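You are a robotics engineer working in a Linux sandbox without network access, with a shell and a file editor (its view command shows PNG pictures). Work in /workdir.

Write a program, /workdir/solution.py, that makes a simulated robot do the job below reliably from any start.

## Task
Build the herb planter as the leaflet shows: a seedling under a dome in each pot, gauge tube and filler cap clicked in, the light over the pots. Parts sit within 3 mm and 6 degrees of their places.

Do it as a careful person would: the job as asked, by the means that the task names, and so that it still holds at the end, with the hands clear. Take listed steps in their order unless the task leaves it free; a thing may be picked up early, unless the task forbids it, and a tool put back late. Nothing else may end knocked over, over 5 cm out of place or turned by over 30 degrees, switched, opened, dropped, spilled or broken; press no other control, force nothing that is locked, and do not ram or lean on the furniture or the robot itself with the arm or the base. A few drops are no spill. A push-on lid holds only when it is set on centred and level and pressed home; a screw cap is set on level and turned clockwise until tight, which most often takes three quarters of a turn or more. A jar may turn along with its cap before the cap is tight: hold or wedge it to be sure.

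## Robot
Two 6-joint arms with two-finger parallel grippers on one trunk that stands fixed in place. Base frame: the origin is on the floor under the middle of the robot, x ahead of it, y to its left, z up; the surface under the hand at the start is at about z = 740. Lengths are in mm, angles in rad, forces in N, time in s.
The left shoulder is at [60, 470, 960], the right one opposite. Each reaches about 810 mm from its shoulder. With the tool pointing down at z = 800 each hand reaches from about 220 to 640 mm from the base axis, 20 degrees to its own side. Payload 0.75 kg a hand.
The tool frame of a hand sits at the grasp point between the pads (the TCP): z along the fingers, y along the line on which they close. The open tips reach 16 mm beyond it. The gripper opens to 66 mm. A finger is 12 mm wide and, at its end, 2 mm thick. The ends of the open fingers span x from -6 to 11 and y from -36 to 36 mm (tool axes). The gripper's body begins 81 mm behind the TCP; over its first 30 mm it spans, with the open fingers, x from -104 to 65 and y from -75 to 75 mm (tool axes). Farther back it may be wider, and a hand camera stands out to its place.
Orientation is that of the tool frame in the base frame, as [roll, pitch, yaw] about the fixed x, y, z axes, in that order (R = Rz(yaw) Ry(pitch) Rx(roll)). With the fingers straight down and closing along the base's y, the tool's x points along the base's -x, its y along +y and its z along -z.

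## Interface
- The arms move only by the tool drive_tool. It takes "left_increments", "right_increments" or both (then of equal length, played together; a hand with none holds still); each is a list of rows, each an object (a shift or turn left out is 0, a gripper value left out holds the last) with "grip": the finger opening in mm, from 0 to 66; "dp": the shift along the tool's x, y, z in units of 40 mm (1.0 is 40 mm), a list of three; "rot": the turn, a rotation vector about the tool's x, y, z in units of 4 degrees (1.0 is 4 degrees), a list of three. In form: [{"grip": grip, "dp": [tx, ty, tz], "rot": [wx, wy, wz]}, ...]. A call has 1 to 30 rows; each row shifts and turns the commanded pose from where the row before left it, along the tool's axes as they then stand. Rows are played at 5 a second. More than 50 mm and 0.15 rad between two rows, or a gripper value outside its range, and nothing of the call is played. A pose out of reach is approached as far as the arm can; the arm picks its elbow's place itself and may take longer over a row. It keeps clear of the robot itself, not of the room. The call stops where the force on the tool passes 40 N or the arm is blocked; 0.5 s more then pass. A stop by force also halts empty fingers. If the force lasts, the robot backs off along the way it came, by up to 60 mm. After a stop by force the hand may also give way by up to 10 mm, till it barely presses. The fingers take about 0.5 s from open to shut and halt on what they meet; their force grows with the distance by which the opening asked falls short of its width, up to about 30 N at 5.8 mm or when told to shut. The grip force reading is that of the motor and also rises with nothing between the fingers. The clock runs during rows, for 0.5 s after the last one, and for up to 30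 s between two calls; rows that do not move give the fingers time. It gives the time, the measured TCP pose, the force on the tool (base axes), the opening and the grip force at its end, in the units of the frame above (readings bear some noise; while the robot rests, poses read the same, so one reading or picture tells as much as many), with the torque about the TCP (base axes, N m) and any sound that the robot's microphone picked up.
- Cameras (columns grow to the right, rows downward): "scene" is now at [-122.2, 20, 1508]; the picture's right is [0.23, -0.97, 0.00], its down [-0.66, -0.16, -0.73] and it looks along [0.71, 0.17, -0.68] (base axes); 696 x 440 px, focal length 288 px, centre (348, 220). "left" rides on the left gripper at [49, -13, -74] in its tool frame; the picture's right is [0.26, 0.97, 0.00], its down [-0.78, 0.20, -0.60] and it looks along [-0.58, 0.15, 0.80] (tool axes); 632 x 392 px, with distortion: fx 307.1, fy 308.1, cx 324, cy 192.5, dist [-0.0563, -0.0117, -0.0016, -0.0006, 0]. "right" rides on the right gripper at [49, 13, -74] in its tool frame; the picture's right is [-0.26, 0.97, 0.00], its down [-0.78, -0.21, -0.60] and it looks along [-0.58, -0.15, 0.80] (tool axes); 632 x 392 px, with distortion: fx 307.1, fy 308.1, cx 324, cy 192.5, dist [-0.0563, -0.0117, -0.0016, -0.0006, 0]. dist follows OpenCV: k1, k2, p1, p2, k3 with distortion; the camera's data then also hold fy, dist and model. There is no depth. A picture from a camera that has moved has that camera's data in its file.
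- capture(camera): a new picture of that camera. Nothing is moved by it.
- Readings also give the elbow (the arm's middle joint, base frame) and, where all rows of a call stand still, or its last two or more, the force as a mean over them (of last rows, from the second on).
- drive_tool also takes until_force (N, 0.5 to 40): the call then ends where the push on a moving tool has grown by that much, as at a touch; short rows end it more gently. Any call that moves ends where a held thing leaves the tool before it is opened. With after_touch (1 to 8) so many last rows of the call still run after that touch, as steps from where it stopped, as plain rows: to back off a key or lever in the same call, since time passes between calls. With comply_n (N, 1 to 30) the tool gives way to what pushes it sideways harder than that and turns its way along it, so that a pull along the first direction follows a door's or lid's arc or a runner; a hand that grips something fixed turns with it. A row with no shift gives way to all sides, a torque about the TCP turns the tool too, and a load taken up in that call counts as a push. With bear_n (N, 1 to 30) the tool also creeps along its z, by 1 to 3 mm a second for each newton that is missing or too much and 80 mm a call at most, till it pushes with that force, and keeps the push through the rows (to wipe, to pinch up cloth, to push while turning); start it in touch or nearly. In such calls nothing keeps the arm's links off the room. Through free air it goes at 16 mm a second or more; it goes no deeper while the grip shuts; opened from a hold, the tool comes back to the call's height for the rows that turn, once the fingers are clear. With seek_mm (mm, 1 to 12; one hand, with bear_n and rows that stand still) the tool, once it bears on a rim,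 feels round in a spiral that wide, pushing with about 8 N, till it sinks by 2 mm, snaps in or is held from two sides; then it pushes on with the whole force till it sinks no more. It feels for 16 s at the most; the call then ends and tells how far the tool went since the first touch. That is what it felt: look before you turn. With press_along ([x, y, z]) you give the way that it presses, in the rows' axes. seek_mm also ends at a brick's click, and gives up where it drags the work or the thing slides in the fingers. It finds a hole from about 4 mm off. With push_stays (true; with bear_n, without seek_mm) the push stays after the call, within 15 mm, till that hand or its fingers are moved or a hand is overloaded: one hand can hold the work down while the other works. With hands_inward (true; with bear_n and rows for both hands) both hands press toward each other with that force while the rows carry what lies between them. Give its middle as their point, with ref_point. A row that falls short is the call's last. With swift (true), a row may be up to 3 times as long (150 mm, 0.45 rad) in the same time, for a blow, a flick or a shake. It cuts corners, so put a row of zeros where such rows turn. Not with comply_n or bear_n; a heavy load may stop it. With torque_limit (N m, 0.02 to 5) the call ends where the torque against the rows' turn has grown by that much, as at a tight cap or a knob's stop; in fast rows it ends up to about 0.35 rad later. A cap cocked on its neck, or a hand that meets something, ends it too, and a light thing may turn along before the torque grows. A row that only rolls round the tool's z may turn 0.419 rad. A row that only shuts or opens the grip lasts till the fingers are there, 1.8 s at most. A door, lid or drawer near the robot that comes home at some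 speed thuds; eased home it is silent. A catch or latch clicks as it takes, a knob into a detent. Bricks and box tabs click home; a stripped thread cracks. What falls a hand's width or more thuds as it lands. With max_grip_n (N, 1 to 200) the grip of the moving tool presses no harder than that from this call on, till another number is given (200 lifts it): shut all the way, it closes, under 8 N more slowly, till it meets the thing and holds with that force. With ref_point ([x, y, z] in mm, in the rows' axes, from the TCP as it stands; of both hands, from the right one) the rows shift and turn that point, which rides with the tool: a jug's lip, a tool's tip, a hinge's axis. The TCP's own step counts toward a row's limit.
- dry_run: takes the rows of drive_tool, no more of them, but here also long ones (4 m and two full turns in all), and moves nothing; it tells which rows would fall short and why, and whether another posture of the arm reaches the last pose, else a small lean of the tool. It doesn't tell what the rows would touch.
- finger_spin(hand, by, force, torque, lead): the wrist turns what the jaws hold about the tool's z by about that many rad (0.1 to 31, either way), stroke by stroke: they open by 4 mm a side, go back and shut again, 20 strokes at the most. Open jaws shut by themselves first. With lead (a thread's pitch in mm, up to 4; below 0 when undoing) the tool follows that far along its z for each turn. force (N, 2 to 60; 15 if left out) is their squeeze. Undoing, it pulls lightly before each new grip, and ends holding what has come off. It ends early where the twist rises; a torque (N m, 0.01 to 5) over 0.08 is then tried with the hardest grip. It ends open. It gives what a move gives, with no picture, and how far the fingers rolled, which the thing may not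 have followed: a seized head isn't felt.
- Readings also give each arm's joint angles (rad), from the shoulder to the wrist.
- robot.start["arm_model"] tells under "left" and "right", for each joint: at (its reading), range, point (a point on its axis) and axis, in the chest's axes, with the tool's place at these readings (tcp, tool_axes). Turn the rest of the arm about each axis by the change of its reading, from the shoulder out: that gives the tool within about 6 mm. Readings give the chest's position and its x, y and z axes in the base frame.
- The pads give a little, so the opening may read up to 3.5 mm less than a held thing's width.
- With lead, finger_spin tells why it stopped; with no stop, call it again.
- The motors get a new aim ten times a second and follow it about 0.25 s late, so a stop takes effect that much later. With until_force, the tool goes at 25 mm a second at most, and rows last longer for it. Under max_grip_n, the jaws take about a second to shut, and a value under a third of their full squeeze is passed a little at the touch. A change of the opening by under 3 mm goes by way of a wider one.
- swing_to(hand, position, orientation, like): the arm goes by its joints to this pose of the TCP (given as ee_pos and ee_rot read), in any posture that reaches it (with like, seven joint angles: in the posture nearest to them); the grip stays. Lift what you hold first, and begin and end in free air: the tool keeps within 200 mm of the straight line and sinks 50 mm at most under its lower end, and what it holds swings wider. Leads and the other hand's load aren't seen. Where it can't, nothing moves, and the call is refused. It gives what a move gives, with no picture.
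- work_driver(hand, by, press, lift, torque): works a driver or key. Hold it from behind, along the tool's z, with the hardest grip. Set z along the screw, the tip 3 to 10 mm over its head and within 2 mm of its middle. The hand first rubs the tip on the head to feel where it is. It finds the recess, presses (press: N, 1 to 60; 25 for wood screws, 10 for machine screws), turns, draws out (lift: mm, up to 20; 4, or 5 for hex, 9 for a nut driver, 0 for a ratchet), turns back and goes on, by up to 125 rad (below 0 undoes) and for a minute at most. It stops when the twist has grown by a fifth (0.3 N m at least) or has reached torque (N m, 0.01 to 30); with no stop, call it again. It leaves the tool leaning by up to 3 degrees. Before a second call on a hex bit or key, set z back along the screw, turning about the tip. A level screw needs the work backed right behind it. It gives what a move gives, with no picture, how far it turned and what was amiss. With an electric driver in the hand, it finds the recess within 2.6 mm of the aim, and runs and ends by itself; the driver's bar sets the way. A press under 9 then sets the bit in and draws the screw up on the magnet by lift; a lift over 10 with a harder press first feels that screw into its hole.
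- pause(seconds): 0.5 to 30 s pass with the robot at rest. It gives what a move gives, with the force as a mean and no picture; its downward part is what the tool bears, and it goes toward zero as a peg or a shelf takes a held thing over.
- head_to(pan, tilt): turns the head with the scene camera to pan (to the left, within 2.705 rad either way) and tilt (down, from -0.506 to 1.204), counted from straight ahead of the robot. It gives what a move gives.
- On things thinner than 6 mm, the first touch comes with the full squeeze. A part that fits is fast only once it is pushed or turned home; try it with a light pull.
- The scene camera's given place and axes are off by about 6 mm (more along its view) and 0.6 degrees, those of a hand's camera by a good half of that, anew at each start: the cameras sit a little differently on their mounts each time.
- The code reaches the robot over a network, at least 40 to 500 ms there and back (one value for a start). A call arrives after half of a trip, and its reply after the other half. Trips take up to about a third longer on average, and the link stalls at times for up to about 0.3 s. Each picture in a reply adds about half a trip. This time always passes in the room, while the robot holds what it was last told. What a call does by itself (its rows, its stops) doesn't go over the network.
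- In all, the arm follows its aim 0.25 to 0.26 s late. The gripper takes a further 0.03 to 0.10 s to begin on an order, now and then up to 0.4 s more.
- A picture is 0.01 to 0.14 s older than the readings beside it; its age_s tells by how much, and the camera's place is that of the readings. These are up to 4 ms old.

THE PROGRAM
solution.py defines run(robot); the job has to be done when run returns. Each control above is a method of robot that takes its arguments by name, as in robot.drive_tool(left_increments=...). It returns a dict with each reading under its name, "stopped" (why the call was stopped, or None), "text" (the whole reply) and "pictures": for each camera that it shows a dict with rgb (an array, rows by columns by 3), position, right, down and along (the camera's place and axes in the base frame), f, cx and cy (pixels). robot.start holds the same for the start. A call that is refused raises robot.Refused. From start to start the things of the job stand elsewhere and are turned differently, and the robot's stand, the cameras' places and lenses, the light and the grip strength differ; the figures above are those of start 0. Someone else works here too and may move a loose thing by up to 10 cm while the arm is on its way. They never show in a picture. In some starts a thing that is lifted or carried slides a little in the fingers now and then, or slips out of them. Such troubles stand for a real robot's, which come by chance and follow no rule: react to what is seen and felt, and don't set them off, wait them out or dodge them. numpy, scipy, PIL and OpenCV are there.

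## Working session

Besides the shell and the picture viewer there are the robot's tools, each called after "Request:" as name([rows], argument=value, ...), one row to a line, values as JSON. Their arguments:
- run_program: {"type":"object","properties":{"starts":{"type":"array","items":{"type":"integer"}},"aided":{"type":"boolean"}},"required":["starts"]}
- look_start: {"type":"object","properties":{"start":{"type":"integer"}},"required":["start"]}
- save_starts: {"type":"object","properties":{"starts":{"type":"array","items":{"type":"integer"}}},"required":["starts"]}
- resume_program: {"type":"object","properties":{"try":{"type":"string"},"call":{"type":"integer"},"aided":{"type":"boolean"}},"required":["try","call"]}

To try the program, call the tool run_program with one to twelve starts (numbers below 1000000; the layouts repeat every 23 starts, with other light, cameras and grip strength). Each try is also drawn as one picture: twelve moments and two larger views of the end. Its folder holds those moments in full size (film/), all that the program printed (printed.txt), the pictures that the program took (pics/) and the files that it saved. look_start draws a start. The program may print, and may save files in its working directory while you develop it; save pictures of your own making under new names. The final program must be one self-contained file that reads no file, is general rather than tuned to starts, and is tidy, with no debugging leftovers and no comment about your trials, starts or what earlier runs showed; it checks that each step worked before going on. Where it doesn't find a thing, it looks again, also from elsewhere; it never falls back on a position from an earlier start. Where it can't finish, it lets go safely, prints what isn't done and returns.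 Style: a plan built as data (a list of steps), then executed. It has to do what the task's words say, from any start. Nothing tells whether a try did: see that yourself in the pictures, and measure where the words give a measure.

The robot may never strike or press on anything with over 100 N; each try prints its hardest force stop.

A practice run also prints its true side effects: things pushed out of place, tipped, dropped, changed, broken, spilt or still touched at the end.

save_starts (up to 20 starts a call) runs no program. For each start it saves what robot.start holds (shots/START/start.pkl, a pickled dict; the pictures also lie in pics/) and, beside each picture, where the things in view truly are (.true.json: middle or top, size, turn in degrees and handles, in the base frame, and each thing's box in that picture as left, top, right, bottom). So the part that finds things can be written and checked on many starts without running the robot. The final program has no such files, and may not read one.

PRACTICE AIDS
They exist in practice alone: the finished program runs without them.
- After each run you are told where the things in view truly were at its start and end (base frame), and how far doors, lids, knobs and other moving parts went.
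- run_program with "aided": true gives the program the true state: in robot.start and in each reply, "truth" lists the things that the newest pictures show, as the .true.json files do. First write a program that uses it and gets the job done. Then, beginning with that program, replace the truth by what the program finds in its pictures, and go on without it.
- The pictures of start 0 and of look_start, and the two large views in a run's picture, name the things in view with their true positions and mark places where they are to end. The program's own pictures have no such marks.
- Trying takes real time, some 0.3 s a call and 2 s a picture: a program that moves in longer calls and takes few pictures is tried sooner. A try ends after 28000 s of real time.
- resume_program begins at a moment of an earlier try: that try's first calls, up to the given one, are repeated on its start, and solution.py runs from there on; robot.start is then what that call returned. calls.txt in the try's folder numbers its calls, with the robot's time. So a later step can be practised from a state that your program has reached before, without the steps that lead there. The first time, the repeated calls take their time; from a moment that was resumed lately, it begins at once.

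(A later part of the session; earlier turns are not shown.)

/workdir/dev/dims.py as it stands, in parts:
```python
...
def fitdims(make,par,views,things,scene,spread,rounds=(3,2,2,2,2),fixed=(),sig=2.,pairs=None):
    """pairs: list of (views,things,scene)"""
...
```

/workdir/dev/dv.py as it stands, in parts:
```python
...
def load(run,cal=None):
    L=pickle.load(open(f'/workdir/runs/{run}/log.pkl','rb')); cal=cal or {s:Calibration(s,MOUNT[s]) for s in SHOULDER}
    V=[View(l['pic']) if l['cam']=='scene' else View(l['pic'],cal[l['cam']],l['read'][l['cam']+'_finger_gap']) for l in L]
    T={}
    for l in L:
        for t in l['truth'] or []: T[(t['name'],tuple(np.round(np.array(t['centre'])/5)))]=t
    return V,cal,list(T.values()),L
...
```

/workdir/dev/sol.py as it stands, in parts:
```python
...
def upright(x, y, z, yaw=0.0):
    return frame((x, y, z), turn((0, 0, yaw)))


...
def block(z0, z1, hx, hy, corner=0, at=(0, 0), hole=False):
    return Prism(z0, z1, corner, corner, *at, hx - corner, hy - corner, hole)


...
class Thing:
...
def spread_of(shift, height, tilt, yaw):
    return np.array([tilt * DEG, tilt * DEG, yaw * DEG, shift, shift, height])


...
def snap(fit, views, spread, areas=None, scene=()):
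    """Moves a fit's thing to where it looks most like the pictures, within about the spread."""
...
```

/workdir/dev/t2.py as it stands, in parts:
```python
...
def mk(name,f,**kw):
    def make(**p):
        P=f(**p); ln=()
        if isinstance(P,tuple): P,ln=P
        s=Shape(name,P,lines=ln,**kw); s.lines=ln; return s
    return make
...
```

View /tmp/a.png

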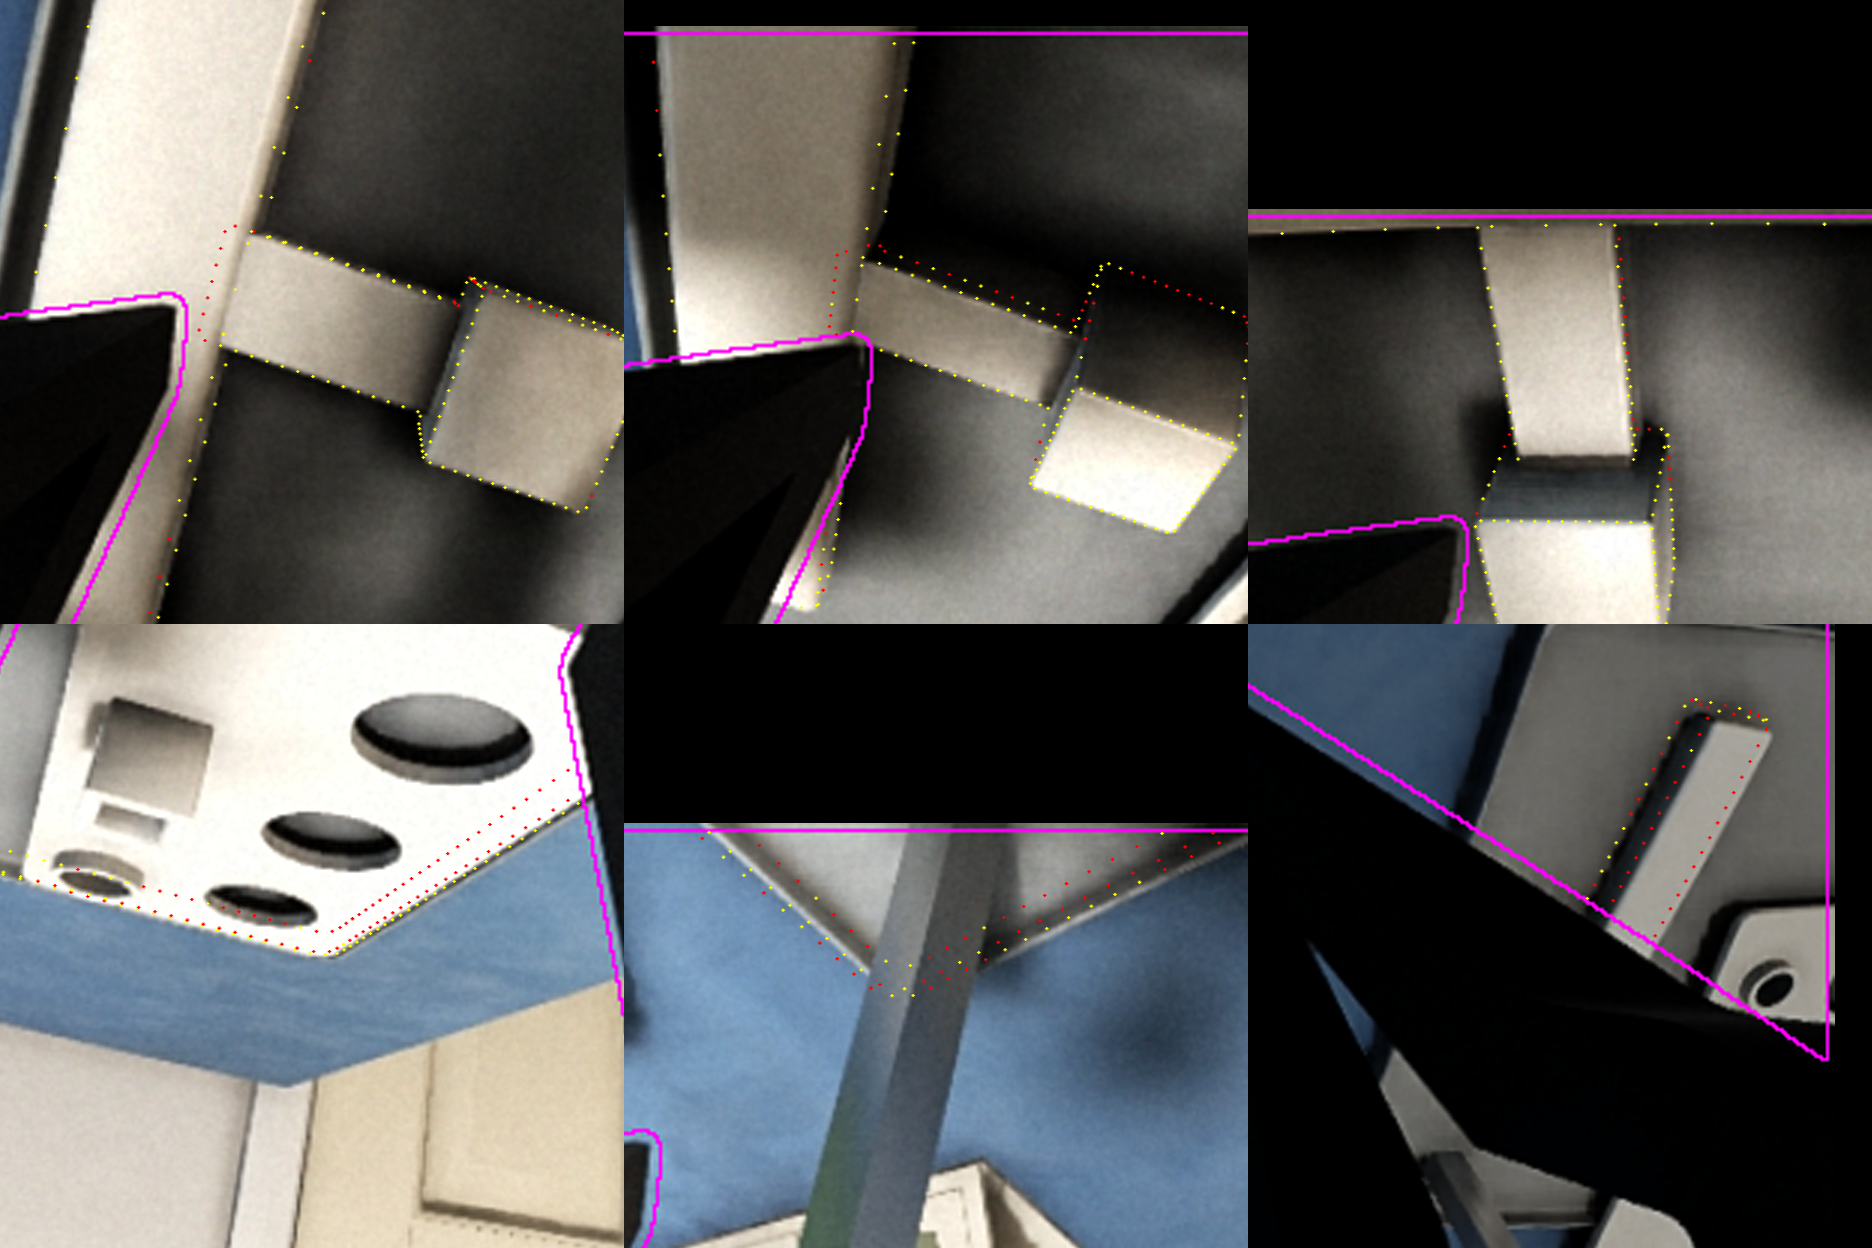

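```bash
cd /workdir/dev; cat > t8.py <<'E'
from t2 import *
def ld(s):
    V,S=pickle.load(open(f'/tmp/cal{s}.pkl','rb')); return V,[Thing(getattr(sol,n.upper()),p) for n,p in S]
G={s:ld(s) for s in (23,24,28,32)}
tr={23:[(477,322,0),(486,-342,0)],24:[(470,427,5.4),(483,-240,0)],28:[(421,351,0),(435,-290,0)],32:[(467,400,4.7),(483,-240,0)]}
mt=mk('tray',lambda hx,hy,H,c,w:[block(0,H,hx,hy,c),block(4,H,hx-w,hy-w,c-w,hole=True)])
for k,pt in enumerate((dict(hx=160,hy=128,H=12,c=13,w=3),dict(hx=162,hy=130,H=12,c=13,w=3))):
  for s,(V,S) in G.items():
    x,y,a=tr[s][k]; t=Thing(mt(**pt),upright(x,y,740,a*DEG)); snap(Fit(t,spread_of(5,1,1,1)),V[1:],spread_of(3,0,0,1),scene=S)
    fitdims(mt,pt,V[1:],[t],S+[t],spread_of(5,.1,.02,2),rounds=(5,4,3,2,2),sig=4)
for s in range(23,35):
    V,cal,T,L=load(f'011_start{s}'); o=[]
    for vs in (V[:1],V[1:11],V[11:]):
        c=[]
        for v in vs:
            lg=np.log(v.rgb[::3,::3].astype('f4')+8); m=(lg[...,2]-lg[...,0]>.25)&(lg.mean(2)>3.7)&(lg[...,2]-lg[...,1]>.1); c.append(np.median(lg[m],0))
        c=np.array(c); m=np.median(c,0); o.append('L%.2f±%.2f b-r %.2f g %.2f'%(m.mean(),c.mean(1).std(),m[2]-m[0],m[1]-(m[0]+m[2])/2))
    print(s,' | '.join(o))
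E
time python3 t8.py
```

```text
tray hx=159.60(0.08) hy=128.51(0.06) H=13.01(0.14) c=11.10(0.44) w=3.52(0.06) support 0.77
tray hx=159.76(0.10) hy=127.09(0.09) H=13.07(0.14) c=14.29(0.49) w=2.22(0.08) support 0.68
tray hx=160.34(0.09) hy=128.81(0.07) H=11.51(0.16) c=11.55(0.51) w=2.85(0.08) support 0.68
tray hx=160.10(0.09) hy=128.77(0.08) H=13.26(0.15) c=12.16(0.52) w=2.90(0.07) support 0.70
tray hx=162.86(0.07) hy=129.68(0.06) H=11.28(0.12) c=14.20(0.44) w=2.20(0.07) support 0.76
tray hx=162.55(0.06) hy=129.40(0.05) H=11.74(0.11) c=12.32(0.38) w=1.94(0.06) support 0.83
tray hx=163.08(0.06) hy=129.85(0.05) H=11.37(0.11) c=13.68(0.40) w=2.17(0.06) support 0.80
tray hx=162.49(0.06) hy=129.51(0.05) H=11.27(0.10) c=12.01(0.43) w=1.90(0.06) support 0.83
23 L4.49±0.00 b-r 0.51 g 0.04 | L4.87±0.04 b-r 0.48 g 0.01 | L4.99±0.07 b-r 0.41 g 0.01
24 L4.45±0.00 b-r 0.38 g -0.03 | L4.82±0.08 b-r 0.57 g 0.00 | L4.77±0.10 b-r 0.43 g 0.02
25 L4.60±0.00 b-r 0.51 g 0.03 | L4.69±0.05 b-r 0.56 g 0.02 | L4.84±0.08 b-r 0.40 g 0.00
26 L4.57±0.00 b-r 0.55 g 0.01 | L4.86±0.07 b-r 0.55 g 0.00 | L4.86±0.05 b-r 0.50 g 0.03
27 L4.49±0.00 b-r 0.48 g 0.03 | L4.75±0.03 b-r 0.56 g 0.02 | L4.84±0.05 b-r 0.38 g 0.02
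28 L4.41±0.00 b-r 0.56 g 0.06 | L4.66±0.03 b-r 0.48 g 0.00 | L5.04±0.07 b-r 0.43 g 0.02
29 L4.63±0.00 b-r 0.56 g 0.02 | L4.69±0.07 b-r 0.56 g 0.00 | L4.86±0.09 b-r 0.37 g 0.04
30 L4.48±0.00 b-r 0.52 g 0.03 | L4.75±0.05 b-r 0.54 g 0.00 | L4.86±0.07 b-r 0.41 g 0.04
31 L4.58±0.00 b-r 0.50 g 0.04 | L4.73±0.05 b-r 0.53 g 0.02 | L4.85±0.04 b-r 0.39 g 0.01
32 L4.43±0.00 b-r 0.55 g 0.05 | L4.78±0.07 b-r 0.53 g 0.04 | L4.93±0.08 b-r 0.47 g 0.05
33 L4.44±0.00 b-r 0.46 g 0.02 | L4.78±0.07 b-r 0.54 g 0.01 | L4.91±0.08 b-r 0.40 g 0.01
34 L4.48±0.00 b-r 0.54 g 0.06 | L4.74±0.04 b-r 0.51 g -0.01 | L4.80±0.11 b-r 0.42 g 0.02
real	0m16.983s
user	0m16.374s
sys	0m0.423s
```

```bash
cd /workdir; ls; ls dev dev/src runs; wc -l dev/src/*.py dev/*.py; cat dev/build.py
```

```text
dev
pics
runs
shots
solution.py
start0
dev:
__pycache__
build.py
deckfit.py
design.py
dims.py
dv.py
kin0.py
mosaic.py
plot.py
show.py
sol.py
src
t1.py
t2.py
t3.py
t4.py
t5.py
t6.py
t7.py
t8.py
vis.py
xlib.py

dev/src:
00_head.py
10_geometry.py
20_shapes.py
25_parts.py
30_kinematics.py
40_vision.py
50_search.py

runs:
002_start1
004_start0
005_start0
006_start0
007_start0
008_start0
009_start1
009_start16
009_start19
010_start0
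010_start14
011_start23
011_start24
011_start25
011_start26
011_start27
011_start28
011_start29
011_start30
011_start31
011_start32
011_start33
011_start34
    22 dev/src/00_head.py
    80 dev/src/10_geometry.py
   133 dev/src/20_shapes.py
    37 dev/src/25_parts.py
    80 dev/src/30_kinematics.py
   297 dev/src/40_vision.py
   151 dev/src/50_search.py
     3 dev/build.py
    58 dev/deckfit.py
    28 dev/design.py
    56 dev/dims.py
    51 dev/dv.py
    35 dev/kin0.py
    17 dev/mosaic.py
     9 dev/plot.py
    15 dev/show.py
   812 dev/sol.py
    13 dev/t1.py
    33 dev/t2.py
    13 dev/t3.py
    16 dev/t4.py
    43 dev/t5.py
    13 dev/t6.py
    22 dev/t7.py
    18 dev/t8.py
    30 dev/vis.py
    59 dev/xlib.py
  2144 total
import glob,sys
src='\n\n'.join(open(f).read().rstrip('\n')+'\n' for f in sorted(glob.glob('/workdir/dev/src/*.py')))
open('/workdir/dev/sol.py','w').write(src)
```

```bash
cd /workdir/dev; cat src/00_head.py src/10_geometry.py src/20_shapes.py src/25_parts.py
```

```text
"""Builds the herb planter of the leaflet with two arms.

The robot surveys the table, calibrates its arms on what it sees, and then works through PLAN.
Every part is a small solid model that is fitted to the edges in the hand cameras' pictures: before
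it is gripped, while it is held, and after it is set down. Lengths are in mm and angles in rad.
"""
import copy
import functools
import itertools
import math
from collections import namedtuple

import cv2
import numpy as np
from scipy import ndimage
from scipy.spatial.transform import Rotation

cv2.setNumThreads(1)

DEG = math.pi / 180
TABLE = 740.0
UP = np.array([0.0, 0.0, 1.0])
# ---------------------------------------------------------------- geometry

def turn(vector):
    return cv2.Rodrigues(np.asarray(vector, float))[0]


def turn_of(rotation):
    return Rotation.from_matrix(rotation[:3, :3]).as_rotvec()


def frame(position=(0, 0, 0), rotation=None):
    pose = np.eye(4)
    pose[:3, 3] = position
    if rotation is not None:
        pose[:3, :3] = rotation
    return pose


def turned(x=0.0, y=0.0, z=0.0):
    return frame(rotation=turn((x, y, z)))


def upright(x, y, z, yaw=0.0):
    return frame((x, y, z), turn((0, 0, yaw)))


def raised(pose, height):
    return frame((0, 0, height)) @ pose


def invert(pose):
    return frame(-pose[:3, 3] @ pose[:3, :3], pose[:3, :3].T)


def carry(pose, points):
    return np.asarray(points) @ pose[:3, :3].T + pose[:3, 3]


def motion(step):
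    """The pose for a small step: a rotation vector and a shift."""
    return frame(step[3:6], turn(step[:3]))


def motions(steps):
    poses = np.tile(np.eye(4), (len(steps), 1, 1))
    poses[:, :3, :3] = Rotation.from_rotvec(steps[:, :3]).as_matrix()
    poses[:, :3, 3] = steps[:, 3:6]
    return poses


def step_of(pose):
    return np.r_[turn_of(pose), pose[:3, 3]]


def adjoint(pose):
    """Takes a small step from the pose's axes to the base axes."""
    rotation, result = pose[:3, :3], np.zeros((6, 6))
    result[:3, :3] = result[3:, 3:] = rotation
    result[3:, :3] = np.cross(pose[:3, 3], rotation.T).T
    return result


def yaw_of(pose):
    return math.atan2(pose[1, 0], pose[0, 0])


def tilt_of(pose):
    return math.acos(np.clip(pose[2, 2], -1, 1))


def wrapped(angle, period=2 * math.pi):
    return (angle + period / 2) % period - period / 2


def length(vector):
    return float(np.linalg.norm(vector))


def lattice(*axes):
    return np.stack(np.meshgrid(*axes, indexing="ij"), -1).reshape(-1, len(axes)).astype(float)
# ---------------------------------------------------------------- solid models

class Prism(namedtuple("Prism", "z0 z1 r0 r1 x y hx hy hole")):
    """An upright rectangle of half sides hx, hy, grown by a radius that runs from r0 to r1."""

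    def distance(self, points):
        z = points[..., 2]
        qx, qy = np.abs(points[..., 0] - self.x) - self.hx, np.abs(points[..., 1] - self.y) - self.hy
        side = np.hypot(np.maximum(qx, 0), np.maximum(qy, 0)) + np.minimum(np.maximum(qx, qy), 0)
        side -= self.r0 + (self.r1 - self.r0) * np.clip((z - self.z0) / (self.z1 - self.z0), 0, 1)
        if self.hole:
            return np.maximum(side, self.z0 - z)
        end = np.maximum(self.z0 - z, z - self.z1)
        return np.hypot(np.maximum(side, 0), np.maximum(end, 0)) + np.minimum(np.maximum(side, end), 0)

    def ring(self, z, radius):
        """Points round the outline at one height, with the stretch of edge that each stands for."""
        spacing = float(np.clip((max(self.hx, self.hy) + radius) / 8, 2.0, 7.0))
        points, spans = [], []
        for k, (sx, sy) in enumerate(((1, 1), (-1, 1), (-1, -1), (1, -1))):
            corner = np.array([self.x + sx * self.hx, self.y + sy * self.hy])
            count = round(radius * math.pi / 2 / spacing)
            for angle in (k + (np.arange(count) + 0.5) / max(count, 1)) * math.pi / 2:
                out = np.array([math.cos(angle), math.sin(angle)])
                points.append(corner + radius * out)
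                spans.append(np.array([-out[1], out[0]]) * radius * math.pi / 2 / count)
            out = np.array([math.cos((k + 1) * math.pi / 2), math.sin((k + 1) * math.pi / 2)])
            side = np.array([-out[1], out[0]]) * 2 * (self.hy if k % 2 else self.hx)
            count = round(length(side) / spacing)
            for share in (np.arange(count) + 0.5) / max(count, 1):
                points.append(corner + radius * out + share * side)
                spans.append(side / count)
        return np.c_[points, np.full(len(points), z)], np.c_[spans, np.zeros(len(spans))]

    def sides(self, eye):
        """Points on the upright edges, or on the contour lines, as seen from the eye."""
        height = self.z1 - self.z0
        count = max(1, round(height / 4))
        shares = (np.arange(count)[:, None] + 0.5) / count
        signs = ((1, 1), (-1, 1), (-1, -1), (1, -1)) if self.hx or self.hy else ((0, 0),)
        for sx, sy in signs:
            corner = np.array([self.x + sx * self.hx, self.y + sy * self.hy])
            outs = [np.zeros(2)]
            if self.r1:
                way = eye[:2] - corner
                ratio = (self.r0 + (self.r1 - self.r0) * (eye[2] - self.z0) / height) / max(length(way), 1e-6)
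                angles = [math.atan2(way[1], way[0]) + s * math.acos(ratio) for s in (1, -1) if abs(ratio) < 1]
                outs = [np.array([math.cos(a), math.sin(a)]) for a in angles]
            for out in outs:
                if out[0] * sx >= 0 and out[1] * sy >= 0:
                    line = np.r_[(self.r1 - self.r0) * out, height]
                    yield np.r_[corner + self.r0 * out, self.z0] + shares * line, np.tile(line / count, (count, 1))


def disc(z0, z1, r0, r1=None, at=(0, 0), hole=False):
    return Prism(z0, z1, r0, r0 if r1 is None else r1, *at, 0, 0, hole)


def block(z0, z1, hx, hy, corner=0, at=(0, 0), hole=False):
    return Prism(z0, z1, corner, corner, *at, hx - corner, hy - corner, hole)


class Shape:
    """A part, standing on z = 0: prisms added or cut out in turn, and marks of known colour."""

    def __init__(self, name, prisms, marks=(), clear=False, hidden=(), lines=()):
        self.name, self.prisms, self.clear = name, list(prisms) + list(hidden), clear
        self.drawn = list(prisms)
        self.marks = [(colour, np.array(points, float)) for colour, points in marks]
        solids = [p for p in self.prisms if not p.hole]
        reach = np.array([[p.hx + max(p.r0, p.r1), p.hy + max(p.r0, p.r1)] for p in solids])
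        middles = np.array([[p.x, p.y] for p in solids])
        self.low = np.r_[(middles - reach).min(0), min(p.z0 for p in solids)]
        self.high = np.r_[(middles + reach).max(0), max(p.z1 for p in solids)]
        self.middle = (self.low + self.high) / 2
        self.radius = length(self.high - self.middle)
        self.round = not any(p.hx or p.hy or p.x or p.y for p in self.drawn)
        rings = [p.ring(z, r) for p in self.drawn for z, r in ((p.z0, p.r0), (p.z1, p.r1))]
        rings += [disc(0, 1, r).ring(z, r) for z, r in lines]
        points, spans = (np.vstack(part) for part in zip(*rings))
        keep = np.zeros(len(points), bool)
        keep[np.unique(points.round(1), axis=0, return_index=True)[1]] = True
        keep &= np.abs(self.distance(points)) < 0.3
        self.ring_points, self.ring_spans = points[keep], spans[keep]

    def distance(self, points):
        result = np.full(points.shape[:-1], np.inf)
        for prism in self.prisms:
            own = prism.distance(points)
            result = np.maximum(result, -own) if prism.hole else np.minimum(result, own)
        return result

    def blocks(self, points, eye, depth=0.3):
        """Which of the points the shape hides from the eye, all in its own frame."""
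        ways = eye - points
        spans = np.linalg.norm(ways, axis=1)
        ways = ways / spans[:, None] + 1e-9
        a, b = (self.low - points) / ways, (self.high - points) / ways
        gone, end = np.maximum(np.minimum(a, b).max(1), 0), np.minimum(np.maximum(a, b).min(1), spans)
        hidden, live, least = np.zeros(len(points), bool), np.flatnonzero(gone < end), 0.7
        while len(live):
            gap = self.distance(points[live] + gone[live, None] * ways[live])
            hidden[live[gap < -depth]] = True
            gone[live] += np.maximum(gap, least)
            live, least = live[(gap >= -depth) & (gone[live] < end[live])], least * 1.15
        return hidden

    def edges(self, eye):
        """Points on the edges that the shape shows to the eye, and the stretch of edge at each."""
        parts = [(self.ring_points, self.ring_spans)] + [side for p in self.drawn for side in p.sides(eye)]
        points, spans = (np.vstack(part) for part in zip(*parts))
        if self.clear:
            return points, spans
        shown = ~self.blocks(points, eye) & (self.distance(points) < 0.3)
        return points[shown], spans[shown]

    def skin(self):
        """Points spread over the surface, for collision checks."""
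        rings = []
        for p in (p for p in self.prisms if not p.hole):
            for share in np.linspace(0, 1, 2 + int((p.z1 - p.z0) / 18)):
                rings.append(p.ring(p.z0 + share * (p.z1 - p.z0), p.r0 + share * (p.r1 - p.r0))[0][::3])
        return np.vstack(rings)


def circle(z, radius, count=6, at=(0, 0)):
    angles = np.arange(count) * 2 * math.pi / count
    return np.c_[at[0] + radius * np.cos(angles), at[1] + radius * np.sin(angles), np.full(count, z)]


def border(z, hx, hy):
    return block(0, 1, hx, hy).ring(z, 0)[0][::5]
HOLES = [(x, -22.0) for x in (-108.0, -36.0, 36.0, 108.0)]
GAUGE, FILLER, SOCKET = (112.0, 38.0), (-112.0, 38.0), (0.0, 40.0)
PLATE = 14.0

TROUGH = Shape(
    "trough",
    [block(0, 60, 149.9, 63.9, 8), block(4.3, 60, 147.1, 61.1, 5.2, hole=True),
     disc(4.3, 42.5, 12.3, at=GAUGE), disc(4.3, 42.5, 9.4, at=GAUGE, hole=True)],
    marks=[("green", np.r_[border(8, 140, 54), border(54, 145, 59)])])
DECK = Shape(
    "deck",
    [block(9.5, PLATE, 150, 64, 9), *(disc(9.5, PLATE, 21.25, at=at, hole=True) for at in HOLES),
     disc(PLATE, 20.1, 12.8, at=GAUGE), disc(9.5, 20.1, 9.4, at=GAUGE, hole=True),
     disc(PLATE, 20.1, 16.3, at=FILLER), disc(9.5, 20.1, 12.85, at=FILLER, hole=True),
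     block(PLATE, 38.5, 12.7, 12.7, at=SOCKET), block(PLATE, 38.5, 8.35, 8.35, at=SOCKET, hole=True)],
    marks=[("white", np.r_[lattice(np.linspace(-140, 140, 9), (-54, 10), [PLATE]), lattice((-70, -40, 40, 70), (36, 54), [PLATE])]),
           ("not white", np.vstack([circle(PLATE - 2, 9, 3, at) for at in HOLES]))])
POT = Shape(
    "pot",
    [disc(0, 42.7, 15.2, 20.9), disc(42.7, 53, 24.7), disc(2, 46, 13.5, 18.8, hole=True), disc(46, 53, 21.85, hole=True)],
    marks=[("black", np.r_[circle(8, 12), circle(30, 15), circle(48, 20)])])
SEEDLING = Shape(
    "seedling", [disc(0, 56.3, 13.4, 16.2)], hidden=[disc(64, 71, 9)],
    marks=[("brown", np.r_[circle(6, 9), circle(25, 11)]), ("green", circle(67, 4))])
DOME = Shape("dome", [disc(0, 30.1, 20.8, 21.4), disc(30.1, 42.7, 21.4, 9.65)], clear=True)
TUBE = Shape("tube", [disc(0, 7.6, 8.9), disc(7.6, 10.1, 11.95), disc(10.1, 59.2, 8.5)], clear=True,
             lines=[(z + side, 8.55) for z in (28.6, 40.6, 52.6) for side in (-0.5, 0.5)])
CAP = Shape("cap", [disc(0, 8, 12.2), disc(8, 18.3, 17.2)], marks=[("orange", np.r_[circle(16, 13), circle(16, 4, 3)])])
FLOAT = Shape("float", [disc(0, 23.3, 8.65), disc(23.3, 88.3, 2.75)], marks=[("red", lattice([0], [0], np.linspace(44, 84, 6)))])
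POST = Shape("post", [block(0, 130, 8, 8)])
LAMP = Shape(
    "lamp",
    [block(0, 26, 12.5, 12.5), block(8, 18, 8, 20, at=(0, -31)), block(0, 18, 115, 14, at=(0, -62))],
    marks=[("white", np.r_[lattice(np.linspace(-105, 105, 9), [-62], [14]), lattice([0], (-36, -24, -4, 4), [18])])])
TRAY = Shape(
    "tray", [block(0, 16, 167, 130, 14), block(4, 16, 163, 126, 10, hole=True)],
    marks=[("not blue", border(10, 158, 121)), ("blue", border(0, 180, 143))])
```

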